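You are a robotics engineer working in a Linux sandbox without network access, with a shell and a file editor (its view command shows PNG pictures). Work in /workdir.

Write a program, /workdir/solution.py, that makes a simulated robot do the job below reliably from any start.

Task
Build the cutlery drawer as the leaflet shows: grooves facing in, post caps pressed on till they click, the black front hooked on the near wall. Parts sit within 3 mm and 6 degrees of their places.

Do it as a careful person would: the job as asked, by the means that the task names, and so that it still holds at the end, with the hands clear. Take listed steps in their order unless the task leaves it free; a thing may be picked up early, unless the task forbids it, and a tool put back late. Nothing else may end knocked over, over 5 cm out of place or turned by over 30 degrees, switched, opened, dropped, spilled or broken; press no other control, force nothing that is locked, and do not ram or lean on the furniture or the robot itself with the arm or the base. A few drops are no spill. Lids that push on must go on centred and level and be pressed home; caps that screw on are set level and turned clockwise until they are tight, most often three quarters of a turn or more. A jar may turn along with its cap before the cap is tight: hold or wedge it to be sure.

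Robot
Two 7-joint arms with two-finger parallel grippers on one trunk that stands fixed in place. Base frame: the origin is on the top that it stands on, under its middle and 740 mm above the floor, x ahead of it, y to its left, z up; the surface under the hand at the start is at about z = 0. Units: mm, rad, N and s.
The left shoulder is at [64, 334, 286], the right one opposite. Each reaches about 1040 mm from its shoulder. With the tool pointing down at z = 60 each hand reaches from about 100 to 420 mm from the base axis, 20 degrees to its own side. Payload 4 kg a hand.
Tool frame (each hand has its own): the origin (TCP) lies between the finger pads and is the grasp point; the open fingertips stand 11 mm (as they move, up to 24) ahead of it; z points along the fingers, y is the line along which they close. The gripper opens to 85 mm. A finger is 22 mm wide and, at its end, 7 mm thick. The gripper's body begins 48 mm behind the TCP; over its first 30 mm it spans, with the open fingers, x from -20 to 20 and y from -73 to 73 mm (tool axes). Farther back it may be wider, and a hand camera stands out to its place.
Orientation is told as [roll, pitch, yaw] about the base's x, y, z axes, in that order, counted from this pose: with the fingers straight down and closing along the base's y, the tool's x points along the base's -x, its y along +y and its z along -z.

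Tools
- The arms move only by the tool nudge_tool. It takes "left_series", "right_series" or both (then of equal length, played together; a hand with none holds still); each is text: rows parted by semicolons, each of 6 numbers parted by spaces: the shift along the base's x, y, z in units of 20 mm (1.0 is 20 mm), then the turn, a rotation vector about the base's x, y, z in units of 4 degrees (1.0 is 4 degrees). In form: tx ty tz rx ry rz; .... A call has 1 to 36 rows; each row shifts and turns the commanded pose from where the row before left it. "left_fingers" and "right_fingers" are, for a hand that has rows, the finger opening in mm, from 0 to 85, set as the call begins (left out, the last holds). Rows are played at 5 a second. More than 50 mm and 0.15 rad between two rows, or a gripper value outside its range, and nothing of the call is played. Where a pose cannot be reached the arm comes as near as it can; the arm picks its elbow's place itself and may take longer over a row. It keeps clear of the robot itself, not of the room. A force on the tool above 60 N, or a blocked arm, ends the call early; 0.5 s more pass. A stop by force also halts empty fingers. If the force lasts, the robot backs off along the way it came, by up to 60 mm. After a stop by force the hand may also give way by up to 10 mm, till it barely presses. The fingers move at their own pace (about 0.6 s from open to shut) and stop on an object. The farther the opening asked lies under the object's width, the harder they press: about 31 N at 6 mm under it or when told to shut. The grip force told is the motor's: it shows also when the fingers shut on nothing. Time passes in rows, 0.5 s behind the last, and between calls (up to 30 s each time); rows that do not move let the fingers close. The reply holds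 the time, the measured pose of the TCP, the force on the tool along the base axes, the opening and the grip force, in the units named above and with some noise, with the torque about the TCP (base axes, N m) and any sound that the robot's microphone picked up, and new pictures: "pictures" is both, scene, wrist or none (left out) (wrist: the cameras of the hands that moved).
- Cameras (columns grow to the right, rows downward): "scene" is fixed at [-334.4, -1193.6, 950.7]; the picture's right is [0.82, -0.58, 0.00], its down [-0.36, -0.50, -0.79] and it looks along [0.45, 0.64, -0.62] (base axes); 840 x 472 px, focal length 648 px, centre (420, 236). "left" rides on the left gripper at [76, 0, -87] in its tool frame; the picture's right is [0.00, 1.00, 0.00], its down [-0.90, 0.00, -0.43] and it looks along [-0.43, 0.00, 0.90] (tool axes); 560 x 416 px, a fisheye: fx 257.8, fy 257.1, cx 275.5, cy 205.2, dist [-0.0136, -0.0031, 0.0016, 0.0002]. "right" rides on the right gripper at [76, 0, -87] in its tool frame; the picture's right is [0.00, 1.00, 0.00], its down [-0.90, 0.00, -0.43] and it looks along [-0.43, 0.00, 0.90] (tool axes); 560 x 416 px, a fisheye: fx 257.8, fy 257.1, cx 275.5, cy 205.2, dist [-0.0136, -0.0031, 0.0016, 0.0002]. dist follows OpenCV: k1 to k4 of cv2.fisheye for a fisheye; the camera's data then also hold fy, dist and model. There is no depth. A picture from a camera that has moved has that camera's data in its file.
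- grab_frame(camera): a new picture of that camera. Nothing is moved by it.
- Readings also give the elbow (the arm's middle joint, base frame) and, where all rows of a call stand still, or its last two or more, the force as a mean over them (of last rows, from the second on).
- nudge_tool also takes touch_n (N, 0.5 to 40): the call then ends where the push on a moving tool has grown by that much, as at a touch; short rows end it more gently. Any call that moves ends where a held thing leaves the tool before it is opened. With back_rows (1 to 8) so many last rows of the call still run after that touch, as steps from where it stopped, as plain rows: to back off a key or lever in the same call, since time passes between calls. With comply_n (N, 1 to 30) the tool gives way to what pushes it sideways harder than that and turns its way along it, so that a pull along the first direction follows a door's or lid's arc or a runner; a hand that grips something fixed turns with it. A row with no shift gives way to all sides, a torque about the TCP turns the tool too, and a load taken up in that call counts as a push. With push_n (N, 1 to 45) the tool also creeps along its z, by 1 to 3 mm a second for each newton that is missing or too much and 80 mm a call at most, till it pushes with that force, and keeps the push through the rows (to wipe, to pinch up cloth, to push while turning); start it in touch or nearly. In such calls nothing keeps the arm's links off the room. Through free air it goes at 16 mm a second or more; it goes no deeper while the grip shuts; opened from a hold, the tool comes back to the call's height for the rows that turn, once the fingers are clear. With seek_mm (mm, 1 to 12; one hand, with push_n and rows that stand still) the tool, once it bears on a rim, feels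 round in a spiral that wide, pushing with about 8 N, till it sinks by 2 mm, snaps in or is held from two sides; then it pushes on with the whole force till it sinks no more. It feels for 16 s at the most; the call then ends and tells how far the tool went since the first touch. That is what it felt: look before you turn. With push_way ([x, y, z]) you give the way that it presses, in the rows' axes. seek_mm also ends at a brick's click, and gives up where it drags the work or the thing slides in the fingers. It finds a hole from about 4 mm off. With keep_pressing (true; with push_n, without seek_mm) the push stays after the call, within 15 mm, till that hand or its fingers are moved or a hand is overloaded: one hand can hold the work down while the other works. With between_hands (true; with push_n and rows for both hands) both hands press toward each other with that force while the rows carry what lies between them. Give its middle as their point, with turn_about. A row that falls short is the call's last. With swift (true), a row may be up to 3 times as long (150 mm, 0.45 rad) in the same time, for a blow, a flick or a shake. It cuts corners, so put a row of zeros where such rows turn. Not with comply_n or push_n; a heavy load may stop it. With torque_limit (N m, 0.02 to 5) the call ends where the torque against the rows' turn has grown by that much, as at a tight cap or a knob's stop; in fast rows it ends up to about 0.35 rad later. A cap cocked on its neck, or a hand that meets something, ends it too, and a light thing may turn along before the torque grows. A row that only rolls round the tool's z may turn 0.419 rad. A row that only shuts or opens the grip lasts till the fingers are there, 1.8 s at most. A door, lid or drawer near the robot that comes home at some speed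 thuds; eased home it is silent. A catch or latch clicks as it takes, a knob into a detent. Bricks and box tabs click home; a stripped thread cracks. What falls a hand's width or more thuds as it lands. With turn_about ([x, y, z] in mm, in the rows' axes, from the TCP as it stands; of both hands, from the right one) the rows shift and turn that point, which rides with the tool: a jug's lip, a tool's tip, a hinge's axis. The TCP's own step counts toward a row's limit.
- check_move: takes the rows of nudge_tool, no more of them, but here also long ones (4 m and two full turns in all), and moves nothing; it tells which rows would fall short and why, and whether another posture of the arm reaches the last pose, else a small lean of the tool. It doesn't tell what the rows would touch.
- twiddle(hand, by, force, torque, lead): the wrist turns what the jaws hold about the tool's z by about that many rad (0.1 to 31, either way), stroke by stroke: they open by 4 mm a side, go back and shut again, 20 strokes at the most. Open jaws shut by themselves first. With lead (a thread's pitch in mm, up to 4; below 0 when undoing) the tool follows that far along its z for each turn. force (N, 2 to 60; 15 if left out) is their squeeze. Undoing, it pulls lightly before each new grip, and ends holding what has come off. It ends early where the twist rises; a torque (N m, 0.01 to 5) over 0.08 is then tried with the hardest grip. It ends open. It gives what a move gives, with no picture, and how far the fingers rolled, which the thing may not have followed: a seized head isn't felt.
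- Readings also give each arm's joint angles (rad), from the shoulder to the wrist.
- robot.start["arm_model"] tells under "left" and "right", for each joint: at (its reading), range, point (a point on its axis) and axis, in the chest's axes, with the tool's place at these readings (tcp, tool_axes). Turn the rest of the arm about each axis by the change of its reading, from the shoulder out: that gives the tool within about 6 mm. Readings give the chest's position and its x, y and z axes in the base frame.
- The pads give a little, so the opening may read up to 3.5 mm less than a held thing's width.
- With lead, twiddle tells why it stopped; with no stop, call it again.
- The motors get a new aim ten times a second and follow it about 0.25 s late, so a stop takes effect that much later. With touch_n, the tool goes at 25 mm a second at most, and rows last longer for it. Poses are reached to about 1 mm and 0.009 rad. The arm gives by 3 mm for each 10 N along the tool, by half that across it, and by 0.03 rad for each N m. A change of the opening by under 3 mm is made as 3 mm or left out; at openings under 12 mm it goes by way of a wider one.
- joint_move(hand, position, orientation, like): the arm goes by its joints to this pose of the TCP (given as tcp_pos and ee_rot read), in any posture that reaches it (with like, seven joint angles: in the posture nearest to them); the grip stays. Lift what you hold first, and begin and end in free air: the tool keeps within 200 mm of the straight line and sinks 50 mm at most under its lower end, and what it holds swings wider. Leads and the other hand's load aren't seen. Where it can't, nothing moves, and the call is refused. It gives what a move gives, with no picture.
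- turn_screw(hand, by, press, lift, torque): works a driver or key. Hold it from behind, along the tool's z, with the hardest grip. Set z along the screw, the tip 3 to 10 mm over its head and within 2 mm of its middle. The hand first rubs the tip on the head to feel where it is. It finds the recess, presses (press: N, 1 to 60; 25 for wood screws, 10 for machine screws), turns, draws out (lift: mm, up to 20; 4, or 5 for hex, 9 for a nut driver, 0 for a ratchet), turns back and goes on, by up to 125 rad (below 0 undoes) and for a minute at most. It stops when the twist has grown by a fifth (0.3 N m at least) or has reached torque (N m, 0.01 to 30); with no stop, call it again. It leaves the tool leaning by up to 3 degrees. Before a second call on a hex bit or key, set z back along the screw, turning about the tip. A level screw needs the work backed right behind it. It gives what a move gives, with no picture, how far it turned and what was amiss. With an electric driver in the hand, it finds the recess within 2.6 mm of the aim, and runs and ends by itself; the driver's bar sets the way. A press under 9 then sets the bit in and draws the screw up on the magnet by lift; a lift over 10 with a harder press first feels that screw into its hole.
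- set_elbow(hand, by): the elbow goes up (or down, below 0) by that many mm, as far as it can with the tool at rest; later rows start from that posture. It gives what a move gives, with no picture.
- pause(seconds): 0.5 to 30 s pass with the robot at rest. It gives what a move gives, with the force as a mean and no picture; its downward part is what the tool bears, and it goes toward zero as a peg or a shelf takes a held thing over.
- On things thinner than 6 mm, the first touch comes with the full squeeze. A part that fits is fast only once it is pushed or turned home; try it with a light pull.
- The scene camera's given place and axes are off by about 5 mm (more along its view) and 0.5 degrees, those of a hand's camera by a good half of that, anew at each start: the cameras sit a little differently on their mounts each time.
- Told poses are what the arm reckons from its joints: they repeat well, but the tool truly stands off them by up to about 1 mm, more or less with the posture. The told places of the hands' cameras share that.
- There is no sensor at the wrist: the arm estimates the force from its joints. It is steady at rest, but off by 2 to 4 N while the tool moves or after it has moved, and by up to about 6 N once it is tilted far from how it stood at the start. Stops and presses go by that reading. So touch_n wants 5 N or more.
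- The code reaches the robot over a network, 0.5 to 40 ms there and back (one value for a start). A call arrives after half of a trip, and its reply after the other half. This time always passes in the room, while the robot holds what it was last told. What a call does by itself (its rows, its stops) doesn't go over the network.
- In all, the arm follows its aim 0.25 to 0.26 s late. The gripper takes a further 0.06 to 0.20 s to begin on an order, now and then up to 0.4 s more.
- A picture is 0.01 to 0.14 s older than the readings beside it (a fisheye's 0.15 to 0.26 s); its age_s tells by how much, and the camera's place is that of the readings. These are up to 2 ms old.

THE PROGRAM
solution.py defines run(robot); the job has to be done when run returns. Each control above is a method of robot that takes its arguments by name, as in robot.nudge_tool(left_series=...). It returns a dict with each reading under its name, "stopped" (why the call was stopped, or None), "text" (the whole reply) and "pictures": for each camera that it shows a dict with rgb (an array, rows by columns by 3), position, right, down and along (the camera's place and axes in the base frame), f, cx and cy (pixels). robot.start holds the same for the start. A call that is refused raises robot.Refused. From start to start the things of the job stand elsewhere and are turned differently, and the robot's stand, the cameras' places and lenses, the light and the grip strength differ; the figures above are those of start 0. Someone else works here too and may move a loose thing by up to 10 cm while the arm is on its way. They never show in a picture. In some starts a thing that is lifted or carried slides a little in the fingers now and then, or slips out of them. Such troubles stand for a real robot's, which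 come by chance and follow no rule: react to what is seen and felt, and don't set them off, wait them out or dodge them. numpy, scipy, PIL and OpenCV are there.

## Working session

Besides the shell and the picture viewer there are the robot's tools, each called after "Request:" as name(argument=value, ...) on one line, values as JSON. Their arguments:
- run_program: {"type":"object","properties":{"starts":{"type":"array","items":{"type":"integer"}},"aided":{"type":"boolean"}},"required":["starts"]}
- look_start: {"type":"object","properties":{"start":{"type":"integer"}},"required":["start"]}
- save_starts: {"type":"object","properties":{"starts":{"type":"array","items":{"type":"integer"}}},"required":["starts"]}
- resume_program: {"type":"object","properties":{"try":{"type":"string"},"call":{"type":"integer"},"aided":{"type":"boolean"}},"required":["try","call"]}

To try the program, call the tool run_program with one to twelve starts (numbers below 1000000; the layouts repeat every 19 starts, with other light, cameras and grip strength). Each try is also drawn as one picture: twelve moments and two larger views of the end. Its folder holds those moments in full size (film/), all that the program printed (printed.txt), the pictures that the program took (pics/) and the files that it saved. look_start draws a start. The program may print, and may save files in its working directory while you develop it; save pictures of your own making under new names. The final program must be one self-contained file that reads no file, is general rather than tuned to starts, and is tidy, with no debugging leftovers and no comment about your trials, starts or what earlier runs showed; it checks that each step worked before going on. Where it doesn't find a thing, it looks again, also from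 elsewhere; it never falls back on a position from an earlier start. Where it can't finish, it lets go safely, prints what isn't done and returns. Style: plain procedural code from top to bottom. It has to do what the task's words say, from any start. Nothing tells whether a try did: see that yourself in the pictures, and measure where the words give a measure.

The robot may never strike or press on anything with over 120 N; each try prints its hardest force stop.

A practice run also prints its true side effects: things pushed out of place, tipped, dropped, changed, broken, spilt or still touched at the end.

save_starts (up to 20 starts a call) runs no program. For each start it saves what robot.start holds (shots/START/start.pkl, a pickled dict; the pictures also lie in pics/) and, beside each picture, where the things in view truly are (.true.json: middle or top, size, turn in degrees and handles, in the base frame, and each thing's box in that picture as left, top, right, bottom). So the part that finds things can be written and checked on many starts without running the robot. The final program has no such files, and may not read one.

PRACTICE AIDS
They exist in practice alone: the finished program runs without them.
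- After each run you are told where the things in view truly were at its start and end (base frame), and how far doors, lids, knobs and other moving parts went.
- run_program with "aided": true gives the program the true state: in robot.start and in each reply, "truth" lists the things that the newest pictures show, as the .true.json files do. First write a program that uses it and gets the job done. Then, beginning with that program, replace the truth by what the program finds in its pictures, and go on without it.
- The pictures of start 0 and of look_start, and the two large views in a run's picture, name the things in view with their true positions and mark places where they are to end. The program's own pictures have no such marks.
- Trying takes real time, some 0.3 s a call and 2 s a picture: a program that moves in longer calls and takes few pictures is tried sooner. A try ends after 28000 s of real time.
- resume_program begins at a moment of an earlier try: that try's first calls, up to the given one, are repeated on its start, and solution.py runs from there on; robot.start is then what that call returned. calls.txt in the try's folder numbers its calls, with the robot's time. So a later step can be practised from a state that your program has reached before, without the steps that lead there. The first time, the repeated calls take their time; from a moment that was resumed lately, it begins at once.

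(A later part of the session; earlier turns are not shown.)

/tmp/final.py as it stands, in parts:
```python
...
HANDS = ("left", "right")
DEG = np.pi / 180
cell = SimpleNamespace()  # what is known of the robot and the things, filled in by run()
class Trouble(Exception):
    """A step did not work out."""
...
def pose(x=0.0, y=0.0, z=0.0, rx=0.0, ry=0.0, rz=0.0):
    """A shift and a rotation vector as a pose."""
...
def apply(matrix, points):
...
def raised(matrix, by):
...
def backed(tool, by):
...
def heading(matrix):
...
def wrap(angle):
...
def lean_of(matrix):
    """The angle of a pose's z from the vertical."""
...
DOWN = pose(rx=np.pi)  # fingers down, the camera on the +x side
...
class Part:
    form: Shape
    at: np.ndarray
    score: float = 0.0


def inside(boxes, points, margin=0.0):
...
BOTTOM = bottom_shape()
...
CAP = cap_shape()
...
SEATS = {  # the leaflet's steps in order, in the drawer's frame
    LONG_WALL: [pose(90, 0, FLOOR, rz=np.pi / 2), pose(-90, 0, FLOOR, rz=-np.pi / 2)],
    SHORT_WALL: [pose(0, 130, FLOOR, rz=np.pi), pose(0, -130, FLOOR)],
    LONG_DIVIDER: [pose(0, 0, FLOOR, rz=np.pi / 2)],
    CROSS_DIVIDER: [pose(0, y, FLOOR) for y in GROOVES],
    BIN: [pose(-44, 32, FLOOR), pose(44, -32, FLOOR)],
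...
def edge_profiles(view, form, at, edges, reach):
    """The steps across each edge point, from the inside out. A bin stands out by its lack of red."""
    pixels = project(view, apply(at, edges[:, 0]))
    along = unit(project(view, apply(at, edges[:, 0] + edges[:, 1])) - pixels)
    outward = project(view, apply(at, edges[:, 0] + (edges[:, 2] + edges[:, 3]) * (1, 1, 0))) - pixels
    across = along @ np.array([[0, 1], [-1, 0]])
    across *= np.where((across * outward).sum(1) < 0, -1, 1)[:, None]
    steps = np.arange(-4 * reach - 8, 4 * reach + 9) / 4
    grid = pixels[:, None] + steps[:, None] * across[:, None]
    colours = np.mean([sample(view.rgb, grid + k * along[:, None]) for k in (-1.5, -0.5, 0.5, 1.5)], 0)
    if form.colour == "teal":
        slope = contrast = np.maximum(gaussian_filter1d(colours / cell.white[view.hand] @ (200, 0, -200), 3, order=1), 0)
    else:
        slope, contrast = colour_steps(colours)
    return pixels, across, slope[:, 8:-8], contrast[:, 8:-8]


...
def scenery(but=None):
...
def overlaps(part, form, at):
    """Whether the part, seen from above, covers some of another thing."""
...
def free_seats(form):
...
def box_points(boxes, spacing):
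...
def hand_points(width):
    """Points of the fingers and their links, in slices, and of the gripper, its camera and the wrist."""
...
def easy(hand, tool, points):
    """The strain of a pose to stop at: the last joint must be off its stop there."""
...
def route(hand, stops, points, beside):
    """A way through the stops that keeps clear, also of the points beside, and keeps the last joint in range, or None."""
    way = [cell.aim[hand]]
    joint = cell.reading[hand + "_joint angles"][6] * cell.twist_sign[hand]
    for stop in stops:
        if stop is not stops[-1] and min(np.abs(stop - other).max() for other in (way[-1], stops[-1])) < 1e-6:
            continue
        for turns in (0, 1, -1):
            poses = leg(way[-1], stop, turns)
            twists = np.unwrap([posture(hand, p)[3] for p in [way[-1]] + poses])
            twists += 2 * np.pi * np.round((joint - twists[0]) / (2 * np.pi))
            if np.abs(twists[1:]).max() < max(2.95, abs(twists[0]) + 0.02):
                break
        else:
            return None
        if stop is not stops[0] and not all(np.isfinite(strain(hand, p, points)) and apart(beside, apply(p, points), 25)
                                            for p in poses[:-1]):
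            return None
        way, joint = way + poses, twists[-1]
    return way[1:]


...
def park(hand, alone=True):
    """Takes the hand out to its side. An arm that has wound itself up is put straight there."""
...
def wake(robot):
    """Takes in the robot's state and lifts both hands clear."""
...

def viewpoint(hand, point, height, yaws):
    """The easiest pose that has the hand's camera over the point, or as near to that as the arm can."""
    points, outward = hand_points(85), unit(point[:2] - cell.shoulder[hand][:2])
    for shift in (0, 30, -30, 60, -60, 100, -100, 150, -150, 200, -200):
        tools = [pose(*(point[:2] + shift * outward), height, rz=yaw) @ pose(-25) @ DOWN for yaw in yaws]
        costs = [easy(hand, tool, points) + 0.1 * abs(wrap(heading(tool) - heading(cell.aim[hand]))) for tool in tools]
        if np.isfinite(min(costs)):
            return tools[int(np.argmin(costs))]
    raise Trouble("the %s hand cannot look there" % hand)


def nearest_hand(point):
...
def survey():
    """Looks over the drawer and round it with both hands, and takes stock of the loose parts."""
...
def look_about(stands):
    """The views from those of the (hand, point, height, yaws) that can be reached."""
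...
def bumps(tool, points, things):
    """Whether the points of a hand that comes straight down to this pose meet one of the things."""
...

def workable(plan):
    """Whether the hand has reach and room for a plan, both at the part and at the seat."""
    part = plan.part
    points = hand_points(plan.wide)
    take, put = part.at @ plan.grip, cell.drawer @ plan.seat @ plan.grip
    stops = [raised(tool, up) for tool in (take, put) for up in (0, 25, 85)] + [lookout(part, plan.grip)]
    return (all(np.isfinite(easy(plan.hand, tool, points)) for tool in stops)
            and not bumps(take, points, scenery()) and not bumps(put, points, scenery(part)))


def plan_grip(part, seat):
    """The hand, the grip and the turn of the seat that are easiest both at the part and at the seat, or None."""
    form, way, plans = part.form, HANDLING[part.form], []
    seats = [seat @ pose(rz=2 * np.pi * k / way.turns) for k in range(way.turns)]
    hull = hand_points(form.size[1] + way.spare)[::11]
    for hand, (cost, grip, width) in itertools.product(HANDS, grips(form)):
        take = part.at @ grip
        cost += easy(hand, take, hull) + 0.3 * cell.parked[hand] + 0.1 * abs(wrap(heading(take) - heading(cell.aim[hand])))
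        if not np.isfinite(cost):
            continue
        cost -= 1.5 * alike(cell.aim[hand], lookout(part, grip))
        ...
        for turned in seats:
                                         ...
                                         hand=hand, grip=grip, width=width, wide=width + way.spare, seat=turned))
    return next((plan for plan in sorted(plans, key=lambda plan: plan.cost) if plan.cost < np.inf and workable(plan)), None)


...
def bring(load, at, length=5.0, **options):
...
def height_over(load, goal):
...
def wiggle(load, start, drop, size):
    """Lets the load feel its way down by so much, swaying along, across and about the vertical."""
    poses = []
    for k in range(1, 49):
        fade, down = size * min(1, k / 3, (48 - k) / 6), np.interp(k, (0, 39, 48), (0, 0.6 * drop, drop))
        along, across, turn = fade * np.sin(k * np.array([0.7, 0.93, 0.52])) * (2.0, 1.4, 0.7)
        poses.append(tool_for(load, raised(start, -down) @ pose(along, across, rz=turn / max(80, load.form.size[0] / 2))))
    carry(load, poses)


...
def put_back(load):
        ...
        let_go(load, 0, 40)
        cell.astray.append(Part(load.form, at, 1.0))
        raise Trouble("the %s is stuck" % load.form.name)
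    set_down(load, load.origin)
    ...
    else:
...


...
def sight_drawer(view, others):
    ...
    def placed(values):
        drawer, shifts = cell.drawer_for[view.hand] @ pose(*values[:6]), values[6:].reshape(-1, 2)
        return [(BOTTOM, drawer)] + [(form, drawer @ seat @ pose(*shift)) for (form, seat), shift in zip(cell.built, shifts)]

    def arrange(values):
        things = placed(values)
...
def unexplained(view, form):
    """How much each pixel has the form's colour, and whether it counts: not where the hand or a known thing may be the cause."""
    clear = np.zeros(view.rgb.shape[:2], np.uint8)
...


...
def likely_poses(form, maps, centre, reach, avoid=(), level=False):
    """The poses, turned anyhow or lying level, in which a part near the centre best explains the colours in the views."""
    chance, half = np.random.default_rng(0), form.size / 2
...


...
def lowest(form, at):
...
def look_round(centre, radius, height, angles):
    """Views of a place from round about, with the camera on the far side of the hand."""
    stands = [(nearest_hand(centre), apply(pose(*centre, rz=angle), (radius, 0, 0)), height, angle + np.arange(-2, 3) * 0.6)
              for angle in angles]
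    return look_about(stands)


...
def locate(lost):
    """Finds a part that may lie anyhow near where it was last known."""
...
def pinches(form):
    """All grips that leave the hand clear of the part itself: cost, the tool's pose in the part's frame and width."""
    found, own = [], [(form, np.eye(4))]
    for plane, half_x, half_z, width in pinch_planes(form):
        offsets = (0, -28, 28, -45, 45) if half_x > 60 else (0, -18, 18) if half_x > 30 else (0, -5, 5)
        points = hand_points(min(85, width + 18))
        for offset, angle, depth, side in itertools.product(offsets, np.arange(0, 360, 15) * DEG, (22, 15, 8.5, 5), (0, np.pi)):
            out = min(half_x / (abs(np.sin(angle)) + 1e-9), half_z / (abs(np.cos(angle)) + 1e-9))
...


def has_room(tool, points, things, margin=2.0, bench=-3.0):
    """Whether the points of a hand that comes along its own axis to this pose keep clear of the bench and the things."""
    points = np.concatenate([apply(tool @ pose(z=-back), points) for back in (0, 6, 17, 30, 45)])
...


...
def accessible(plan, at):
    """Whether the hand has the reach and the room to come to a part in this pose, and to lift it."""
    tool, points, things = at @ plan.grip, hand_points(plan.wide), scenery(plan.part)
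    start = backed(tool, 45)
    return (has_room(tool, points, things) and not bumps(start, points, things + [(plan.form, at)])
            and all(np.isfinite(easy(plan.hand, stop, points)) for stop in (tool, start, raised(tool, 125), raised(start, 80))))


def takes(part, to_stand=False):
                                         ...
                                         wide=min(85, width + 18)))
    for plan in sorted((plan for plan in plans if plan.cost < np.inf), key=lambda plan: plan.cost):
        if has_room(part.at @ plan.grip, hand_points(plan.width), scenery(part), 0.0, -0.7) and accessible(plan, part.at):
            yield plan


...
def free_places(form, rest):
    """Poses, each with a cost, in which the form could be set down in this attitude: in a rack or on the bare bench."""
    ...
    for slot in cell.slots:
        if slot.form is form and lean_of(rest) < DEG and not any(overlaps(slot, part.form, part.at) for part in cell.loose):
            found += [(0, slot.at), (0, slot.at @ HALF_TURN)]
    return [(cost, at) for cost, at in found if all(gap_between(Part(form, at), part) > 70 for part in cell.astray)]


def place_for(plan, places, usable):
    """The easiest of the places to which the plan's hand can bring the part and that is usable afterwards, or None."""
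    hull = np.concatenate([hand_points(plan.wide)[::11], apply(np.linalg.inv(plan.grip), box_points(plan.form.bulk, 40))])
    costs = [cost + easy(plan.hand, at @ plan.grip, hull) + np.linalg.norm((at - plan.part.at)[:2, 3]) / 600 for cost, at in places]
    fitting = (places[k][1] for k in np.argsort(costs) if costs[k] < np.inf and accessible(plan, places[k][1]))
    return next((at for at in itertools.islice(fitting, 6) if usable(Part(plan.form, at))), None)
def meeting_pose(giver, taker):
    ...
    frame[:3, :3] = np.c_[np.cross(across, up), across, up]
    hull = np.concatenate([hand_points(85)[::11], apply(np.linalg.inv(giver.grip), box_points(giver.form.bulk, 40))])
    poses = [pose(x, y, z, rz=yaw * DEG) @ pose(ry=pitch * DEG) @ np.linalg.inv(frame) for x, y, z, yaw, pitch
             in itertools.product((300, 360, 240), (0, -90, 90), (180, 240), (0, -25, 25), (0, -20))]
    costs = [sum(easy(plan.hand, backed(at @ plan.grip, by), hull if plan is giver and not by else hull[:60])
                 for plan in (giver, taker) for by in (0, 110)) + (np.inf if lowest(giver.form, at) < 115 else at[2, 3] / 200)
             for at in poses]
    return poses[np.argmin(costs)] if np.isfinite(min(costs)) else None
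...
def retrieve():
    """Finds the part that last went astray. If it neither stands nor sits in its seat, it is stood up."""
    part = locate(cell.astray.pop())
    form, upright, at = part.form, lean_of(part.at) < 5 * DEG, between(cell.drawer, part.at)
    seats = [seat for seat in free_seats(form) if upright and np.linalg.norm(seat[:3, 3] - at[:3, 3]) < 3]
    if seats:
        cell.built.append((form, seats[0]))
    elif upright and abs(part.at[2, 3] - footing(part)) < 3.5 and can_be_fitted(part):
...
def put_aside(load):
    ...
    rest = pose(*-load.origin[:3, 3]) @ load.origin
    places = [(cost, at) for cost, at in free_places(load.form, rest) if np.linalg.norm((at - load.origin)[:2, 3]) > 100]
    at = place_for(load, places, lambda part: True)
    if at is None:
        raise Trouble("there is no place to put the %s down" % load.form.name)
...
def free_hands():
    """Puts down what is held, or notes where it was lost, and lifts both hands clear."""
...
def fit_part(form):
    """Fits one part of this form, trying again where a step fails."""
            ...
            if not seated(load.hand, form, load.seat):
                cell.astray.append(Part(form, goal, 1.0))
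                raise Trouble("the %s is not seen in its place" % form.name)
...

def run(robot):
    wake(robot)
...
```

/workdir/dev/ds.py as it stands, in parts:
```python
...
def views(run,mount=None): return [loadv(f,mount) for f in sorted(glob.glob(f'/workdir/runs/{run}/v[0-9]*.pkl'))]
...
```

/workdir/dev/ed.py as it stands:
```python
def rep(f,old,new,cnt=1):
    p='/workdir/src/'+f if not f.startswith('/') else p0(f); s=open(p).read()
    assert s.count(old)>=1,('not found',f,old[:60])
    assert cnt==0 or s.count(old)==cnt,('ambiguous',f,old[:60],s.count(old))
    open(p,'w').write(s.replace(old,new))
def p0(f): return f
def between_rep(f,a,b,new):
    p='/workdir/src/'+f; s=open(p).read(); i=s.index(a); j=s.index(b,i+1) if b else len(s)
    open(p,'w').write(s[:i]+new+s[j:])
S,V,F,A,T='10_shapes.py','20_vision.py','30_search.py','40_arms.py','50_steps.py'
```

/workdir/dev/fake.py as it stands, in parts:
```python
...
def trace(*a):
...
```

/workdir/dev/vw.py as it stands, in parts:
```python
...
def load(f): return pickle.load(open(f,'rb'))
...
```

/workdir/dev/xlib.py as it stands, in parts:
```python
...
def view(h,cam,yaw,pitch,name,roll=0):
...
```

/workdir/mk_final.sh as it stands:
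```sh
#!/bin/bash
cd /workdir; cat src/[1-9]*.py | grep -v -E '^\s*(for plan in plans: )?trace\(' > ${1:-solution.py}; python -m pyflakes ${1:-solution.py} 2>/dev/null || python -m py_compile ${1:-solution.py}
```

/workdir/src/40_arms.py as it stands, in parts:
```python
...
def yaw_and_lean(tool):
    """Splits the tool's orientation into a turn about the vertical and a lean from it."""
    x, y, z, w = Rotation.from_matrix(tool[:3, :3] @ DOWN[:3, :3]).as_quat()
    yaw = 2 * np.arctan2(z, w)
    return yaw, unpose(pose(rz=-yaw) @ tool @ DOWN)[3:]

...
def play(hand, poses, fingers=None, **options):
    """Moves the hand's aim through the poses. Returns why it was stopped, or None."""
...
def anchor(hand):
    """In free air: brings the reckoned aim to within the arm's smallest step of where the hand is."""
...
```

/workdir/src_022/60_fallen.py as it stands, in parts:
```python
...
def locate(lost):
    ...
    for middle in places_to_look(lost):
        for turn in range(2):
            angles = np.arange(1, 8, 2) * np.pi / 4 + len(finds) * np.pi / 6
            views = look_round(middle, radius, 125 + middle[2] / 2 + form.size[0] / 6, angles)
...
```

```bash
cd /workdir; cat > /tmp/e1.py <<'E'
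import sys; sys.path.insert(0,'dev')
from ed import *
L,R='60_fallen.py','70_run.py'
rep(S,'''    at: np.ndarray
    score: float = 0.0
''','''    at: np.ndarray
    score: float = 0.0
    fast: bool = False  # whether it has clicked, or has stood a light pull
''')
rep(T,'''        cell.astray.append(Part(load.form, at, 1.0))
        raise Trouble("the %s is stuck"''','''        cell.astray.append(Part(load.form, at, 1.0, fast=True))
        raise Trouble("the %s is stuck"''')
rep(R,'''cell.astray.append(Part(form, goal, 1.0))''','''cell.astray.append(Part(form, goal, 1.0, fast=form is CAP))''')
rep(L,'''    """Finds the part that last went astray. If it neither stands nor sits in its seat, it is stood up."""
    part = locate(cell.astray.pop())
''','''    """Finds the part that last went astray. If it neither stands nor is home in its seat, it is stood up."""
    lost = cell.astray.pop()
    part = locate(lost)
''')
rep(L,'''    if seats:
        cell.built''','''    if seats and (lost.fast or form is not CAP):
        cell.built''')
# long lines
rep(V,'''        slope = contrast = np.maximum(gaussian_filter1d(colours / cell.white[view.hand] @ (200, 0, -200), 3, order=1), 0)
''','''        redness = colours / cell.white[view.hand] @ (200, 0, -200)
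        slope = contrast = np.maximum(gaussian_filter1d(redness, 3, order=1), 0)
''')
rep(A,'''    """A way through the stops that keeps clear, also of the points beside, and keeps the last joint in range, or None."""''',
'''    """A way through the stops that keeps clear, also of the points beside, with the last joint in range, or None."""''')
rep(T,'''        cost += easy(hand, take, hull) + 0.3 * cell.parked[hand] + 0.1 * abs(wrap(heading(take) - heading(cell.aim[hand])))
''','''        cost += easy(hand, take, hull) + 0.3 * cell.parked[hand] + 0.1 * turn_to(hand, take)
''')
rep(T,'''0.1 * abs(wrap(heading(tool) - heading(cell.aim[hand])))''','''0.1 * turn_to(hand, tool)''')
rep(T,'''def viewpoint(hand, point''','''def turn_to(hand, tool):
    return abs(wrap(heading(tool) - heading(cell.aim[hand])))


def viewpoint(hand, point''')
rep(T,'''    return next((plan for plan in sorted(plans, key=lambda plan: plan.cost) if plan.cost < np.inf and workable(plan)), None)
''','''    return next(filter(workable, cheapest_first(plans)), None)
''')
rep(T,'''def workable(plan):''','''def cheapest_first(plans):
    return sorted((plan for plan in plans if plan.cost < np.inf), key=lambda plan: plan.cost)


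def workable(plan):''')
rep(L,'''    for plan in sorted((plan for plan in plans if plan.cost < np.inf), key=lambda plan: plan.cost):
        if has_room(part.at @ plan.grip, hand_points(plan.width), scenery(part), 0.0, -0.7) and accessible(plan, part.at):
''','''    for plan in cheapest_first(plans):
        can_shut = has_room(part.at @ plan.grip, hand_points(plan.width), scenery(part), 0.0, -0.7)
        if can_shut and accessible(plan, part.at):
''')
rep(T,'''    poses = []
    for k in range(1, 49):''','''    poses, lever = [], max(80, load.form.size[0] / 2)
    for k in range(1, 49):''')
rep(T,'''rz=turn / max(80, load.form.size[0] / 2))))''','''rz=turn / lever)))''')
rep(T,'''        return [(BOTTOM, drawer)] + [(form, drawer @ seat @ pose(*shift)) for (form, seat), shift in zip(cell.built, shifts)]
''','''        return [(BOTTOM, drawer)] + [(form, drawer @ seat @ pose(*shift))
                                     for (form, seat), shift in zip(cell.built, shifts)]
''')
rep(L,'''    """How much each pixel has the form's colour, and whether it counts: not where the hand or a known thing may be the cause."""''',
'''    """How much each pixel has the form's colour, and whether it counts: not on the hand or on a known thing."""''')
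rep(L,'''    """The poses, turned anyhow or lying level, in which a part near the centre best explains the colours in the views."""''',
'''    """The poses, turned anyhow or lying level, in which a part near the centre best explains the views' colours."""''')
rep(L,'''    stands = [(nearest_hand(centre), apply(pose(*centre, rz=angle), (radius, 0, 0)), height, angle + np.arange(-2, 3) * 0.6)
              for angle in angles]
    return look_about(stands)
''','''    hand, turns = nearest_hand(centre), np.arange(-2, 3) * 0.6
    return look_about([(hand, apply(pose(*centre, rz=angle), (radius, 0, 0)), height, angle + turns)
                       for angle in angles])
''')
rep(L,'''    found, own = [], [(form, np.eye(4))]
''','''    found, own, angles = [], [(form, np.eye(4))], np.arange(0, 360, 15) * DEG
''')
rep(L,'''itertools.product(offsets, np.arange(0, 360, 15) * DEG, (22''','''itertools.product(offsets, angles, (22''')
rep(L,'''    """Whether the points of a hand that comes along its own axis to this pose keep clear of the bench and the things."""''',
'''    """Whether the points of a hand that comes along its own axis to this pose clear the bench and the things."""''')
rep(L,'''    start = backed(tool, 45)
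    return (has_room(tool, points, things) and not bumps(start, points, things + [(plan.form, at)])
            and all(np.isfinite(easy(plan.hand, stop, points)) for stop in (tool, start, raised(tool, 125), raised(start, 80))))
''','''    start = backed(tool, 45)
    stops = tool, start, raised(tool, 125), raised(start, 80)
    return (has_room(tool, points, things) and not bumps(start, points, things + [(plan.form, at)])
            and all(np.isfinite(easy(plan.hand, stop, points)) for stop in stops))
''')
rep(L,'''        if slot.form is form and lean_of(rest) < DEG and not any(overlaps(slot, part.form, part.at) for part in cell.loose):
''','''        empty = not any(overlaps(slot, part.form, part.at) for part in cell.loose)
        if empty and slot.form is form and lean_of(rest) < DEG:
''')
rep(L,'''def place_for(plan, places, usable):''','''def laden_points(plan, width):
    """A few points of the hand at this opening, then of the part in it."""
    own = apply(np.linalg.inv(plan.grip), box_points(plan.form.bulk, 40))
    return np.concatenate([hand_points(width)[::11], own])


def place_for(plan, places, usable):''')
rep(L,'''    hull = np.concatenate([hand_points(plan.wide)[::11], apply(np.linalg.inv(plan.grip), box_points(plan.form.bulk, 40))])
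    costs = [cost + easy(plan.hand, at @ plan.grip, hull) + np.linalg.norm((at - plan.part.at)[:2, 3]) / 600 for cost, at in places]
''','''    hull = laden_points(plan, plan.wide)
    costs = [cost + easy(plan.hand, at @ plan.grip, hull) + np.linalg.norm((at - plan.part.at)[:2, 3]) / 600
             for cost, at in places]
''')
rep(L,'''    hull = np.concatenate([hand_points(85)[::11], apply(np.linalg.inv(giver.grip), box_points(giver.form.bulk, 40))])
''','''    hull = laden_points(giver, 85)
''')
rep(L,'''                 for plan in (giver, taker) for by in (0, 110)) + (np.inf if lowest(giver.form, at) < 115 else at[2, 3] / 200)
             for at in poses]''','''                 for plan in (giver, taker) for by in (0, 110))
             + (np.inf if lowest(giver.form, at) < 115 else at[2, 3] / 200) for at in poses]''')
rep(R,'''    places = [(cost, at) for cost, at in free_places(load.form, rest) if np.linalg.norm((at - load.origin)[:2, 3]) > 100]
''','''    places = [(cost, at) for cost, at in free_places(load.form, rest)
              if np.linalg.norm((at - load.origin)[:2, 3]) > 100]
''')
between_rep(R,'def run(robot):',None,'''def finish():
    """Lets go of what is held, takes both hands clear and tells what is not built in."""
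    try:
        free_hands()
    except Trouble as trouble:
        print("Not done:", trouble)
    for hand in HANDS:
        try:
            park(hand)
        except Trouble as trouble:
            print("Not done:", trouble)
    missing = [form.name for form in SEATS for _ in free_seats(form)]
    print("Not built in: " + ", ".join(missing) if missing else "The drawer is built.")


def run(robot):
    try:
        wake(robot)
        survey()
        for form in SEATS:
            while free_seats(form):
                fit_part(form)
    except Trouble as trouble:
        print("Not done:", trouble)
    finally:
        finish()
''')
E
python /tmp/e1.py; awk 'length>120 && !/trace\(/ {print FILENAME":"FNR": "$0}' src/[1-9]*.py
cat > dev/lint.py <<'E'
import ast,sys,builtins,symtable
src=open(sys.argv[1]).read(); tree=ast.parse(src)
top={}
for n in tree.body:
    if isinstance(n,(ast.FunctionDef,ast.ClassDef)): top[n.name]=n
    elif isinstance(n,(ast.Import,ast.ImportFrom)):
        for a in n.names: top[(a.asname or a.name).split('.')[0]]=n
    elif isinstance(n,ast.Assign):
        for t in n.targets:
            for x in ast.walk(t):
                if isinstance(x,ast.Name): top[x.id]=n
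loads={x.id for x in ast.walk(tree) if isinstance(x,ast.Name) and isinstance(x.ctx,ast.Load)}
print('unused globals',[k for k in top if k not in loads and k!='run'])
def walk(t):
    for s in t.get_symbols():
        if s.is_global() and s.is_referenced() and s.get_name() not in top and not hasattr(builtins,s.get_name()): print('undefined',t.get_name(),s.get_name())
    for c in t.get_children(): walk(c)
walk(symtable.symtable(src,'x','exec'))
for f in ast.walk(tree):
    if isinstance(f,ast.FunctionDef):
        st={x.id for x in ast.walk(f) if isinstance(x,ast.Name) and isinstance(x.ctx,ast.Store)}|{a.arg for a in f.args.args}
        ld={x.id for x in ast.walk(f) if isinstance(x,ast.Name) and isinstance(x.ctx,ast.Load)}
        if st-ld-{'_'}: print('unused in',f.name,st-ld-{'_'})
E
./mk_final.sh /tmp/final.py; python dev/lint.py /tmp/final.py; cat dev/fake.py | head -80
```

```text
unused globals []
undefined top form
undefined top y
undefined top x
unused in yaw_and_lean {'x', 'y'}
unused in locate {'turn'}
# kinematic stub: checks planning and routes on all layouts
exec(open('/workdir/dev/ds.py').read())
import json
def trace(*a):
    if a[0]=='TROUBLE': OUT.append('!!%s'%a[1])
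def layout(k):
    th={}
    for f in glob.glob(f'/workdir/shots/{k}/pics/*.true.json'):
        for t in json.load(open(f))['things']: th[t['name'],tuple(t['centre'])]=t
    for run in RUNS:
        if run.endswith('start%d'%k):
            for t in truth(run)['things']:
                if not any(n==t['name'] and np.linalg.norm(np.subtract(c,t['centre']))<110*(n in('long drawer wall',))*0+5 for n,c in th) and t['name'] in('post cap','drawer bin'): th[t['name'],tuple(t['centre'])]=t
    D=(340,-280) if k in (0,2,3,7,8,15,18) else (340,220) if k==5 else (390,170)
    things=[(FORM[t['name']],true_pose(t)) for t in th.values() if t['name'] in FORM and t['name'] in('post cap','drawer bin')]
    P=pose(*D)
    things+=[(LONG_WALL,P@pose(x,325,4,rz=np.pi/2)) for x in(-50,5)]+[(LONG_DIVIDER,P@pose(60,325,4,rz=np.pi/2)),(FRONT,P@pose(-131.5,325,4,rz=-np.pi/2))]
    things+=[(SHORT_WALL,P@pose(-80,y,4)) for y in(-200,-244)]+[(CROSS_DIVIDER,P@pose(-80,y,4)) for y in(-288,-332,-376)]
    return P,things
class Fake:
    Refused=RuntimeError
    def __init__(s,k):
        s.start=pickle.load(open(f'/workdir/shots/{k}/start.pkl','rb')); s.r={a:b for a,b in s.start.items() if a!='pictures'}; s.rows=0
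    def set_elbow(s,hand,by): s.r[hand+'_elbow']=posture(hand,measured(hand))[0]; return {**s.r,'stopped':None}
    def nudge_tool(s,**o):
        for h in HANDS:
            if h+'_series' not in o: continue
            T=measured(h); j=s.r[h+'_joint angles'][6]*cell.twist_sign[h]; tw=posture(h,T)[3]
            j=tw+2*np.pi*np.round((j-tw)/2/np.pi)
            for row in o[h+'_series'].split(';'):
                v=np.array(row.split(),float); s.rows+=1
                assert np.linalg.norm(v[:3])*20<=50 and np.linalg.norm(v[3:])*4*DEG<=0.15,row
                T[:3,3]+=v[:3]*20; T[:3,:3]=pose(0,0,0,*(v[3:]*4*DEG))[:3,:3]@T[:3,:3]
                t2=posture(h,T)[3]; j+=wrap(t2-tw); tw=t2
                if abs(j)>3.03: OUT.append('!!twist%.2f'%j)
            s.r[h+'_tcp_pos']=T[:3,3]; s.r[h+'_ee_rot']=Rotation.from_matrix(T[:3,:3]@np.diag([-1,1,-1])).as_euler('xyz')
            s.r[h+'_elbow']=posture(h,T)[0]; s.r[h+'_joint angles']=[0]*6+[j*cell.twist_sign[h]]; s.rows+=2.5
            if h+'_fingers' in o:
                w=o[h+'_fingers']; s.r[h+'_width']=max(w,PLAN[0].width) if PLAN else w
        return {**s.r,'stopped':None,'text':'snap','pictures':{}}
PLAN=[]; OUT=[]
_pick=pick_up
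def pick_up(load):
    PLAN[:]=[load]; g=load.grip
    OUT.append('%s%s%d'%(load.hand[0],'p' if load.width<3 else '',round(np.arccos(-g[2,2])/DEG))); _pick(load)
def look(hand): return SimpleNamespace(hand=hand,tool=measured(hand))
def find_near(part,view): return True
def sight_load(load,views): pass
def feel_height(load,goal): pass
def sight_drawer(view,others): return assembly(cell.drawer)
def seen_seated(view,form,seat): return True
def spot_drawer(view): return 1,WORLD[0]
def calibrate(hand,views): cell.drawer_for[hand]=cell.drawer
def leaflet_edge(views): return LEAF
def take_stock(views,origin,extent): cell.loose=[Part(f,a) for f,a in WORLD[1]] if not cell.built else cell.loose
LEAF=([0],[125])
def simulate(k,world=None):
    global WORLD
    WORLD=list(world or layout(k)); OUT.clear(); PLAN.clear()
    things=WORLD[1]
    for f,n,xy in((CAP,4,[(-170,-60),(-170,0),(-170,60),(-170,110)]),(BIN,2,[(50,-300),(50,-400)])):
        for p in xy[sum(g is f for g,_ in things):]: things.append((f,WORLD[0]@pose(*p))); OUT.append('+')
    r=Fake(k); t0=time.time(); run(r); print(k,' '.join(OUT),'| t %d cpu %d'%(r.rows/5,time.time()-t0),flush=True)
if __name__=='__main__':
    for k in map(int,sys.argv[1:]): simulate(k)
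```

```bash
cd /workdir; python - <<'E'
import sys; sys.path.insert(0,'dev')
from ed import *
rep(A,'''    x, y, z, w = Rotation.from_matrix(tool[:3, :3] @ DOWN[:3, :3]).as_quat()
    yaw = 2 * np.arctan2(z, w)
''','''    yaw = 2 * np.arctan2(*Rotation.from_matrix(tool[:3, :3] @ DOWN[:3, :3]).as_quat()[2:])
''')
rep('60_fallen.py','for turn in range(2):\n            angles','for _ in range(2):\n            angles')
E
cat > dev/t_cap.py <<'E'

# ---- development only: leaves one cap on its peg without a click
_press_on = press_on; _DID = []
def press_on(load, goal):
    k = int(np.asarray(cell.robot.start['pictures']['left']['rgb']).astype(np.int64).sum()) % 8
    if not _DID and len(cell.built) == 10 + k % 4:
        _DID.append(1)
        bring(load, raised(goal, 13), touch_n=10); anchor(load.hand)
        bring(load, raised(goal, 8.5 if k >= 6 else 1), 1, touch_n=6)
        trace('!LEFT', k, height_over(load, goal))
        play(load.hand, [cell.aim[load.hand]] * 3, 32)
        raise Trouble('dropped on purpose')
    return _press_on(load, goal)
E
./mk.sh; OMP_NUM_THREADS=1 python dev/fake.py 0 5 2>&1 | tail -5; ./mk.sh dev/t_cap.py
```

```text
The drawer is built.
0 r0 l0 r0 r5 r0 r2 r2 r2 r2 r0 l9 r24 l5 r24 l0 | t 674 cpu 18
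The drawer is built.
5 l0 l5 l0 l0 l0 l5 l2 l2 lp24 l0 l16 r5 r24 r0 l5 | t 623 cpu 19
```

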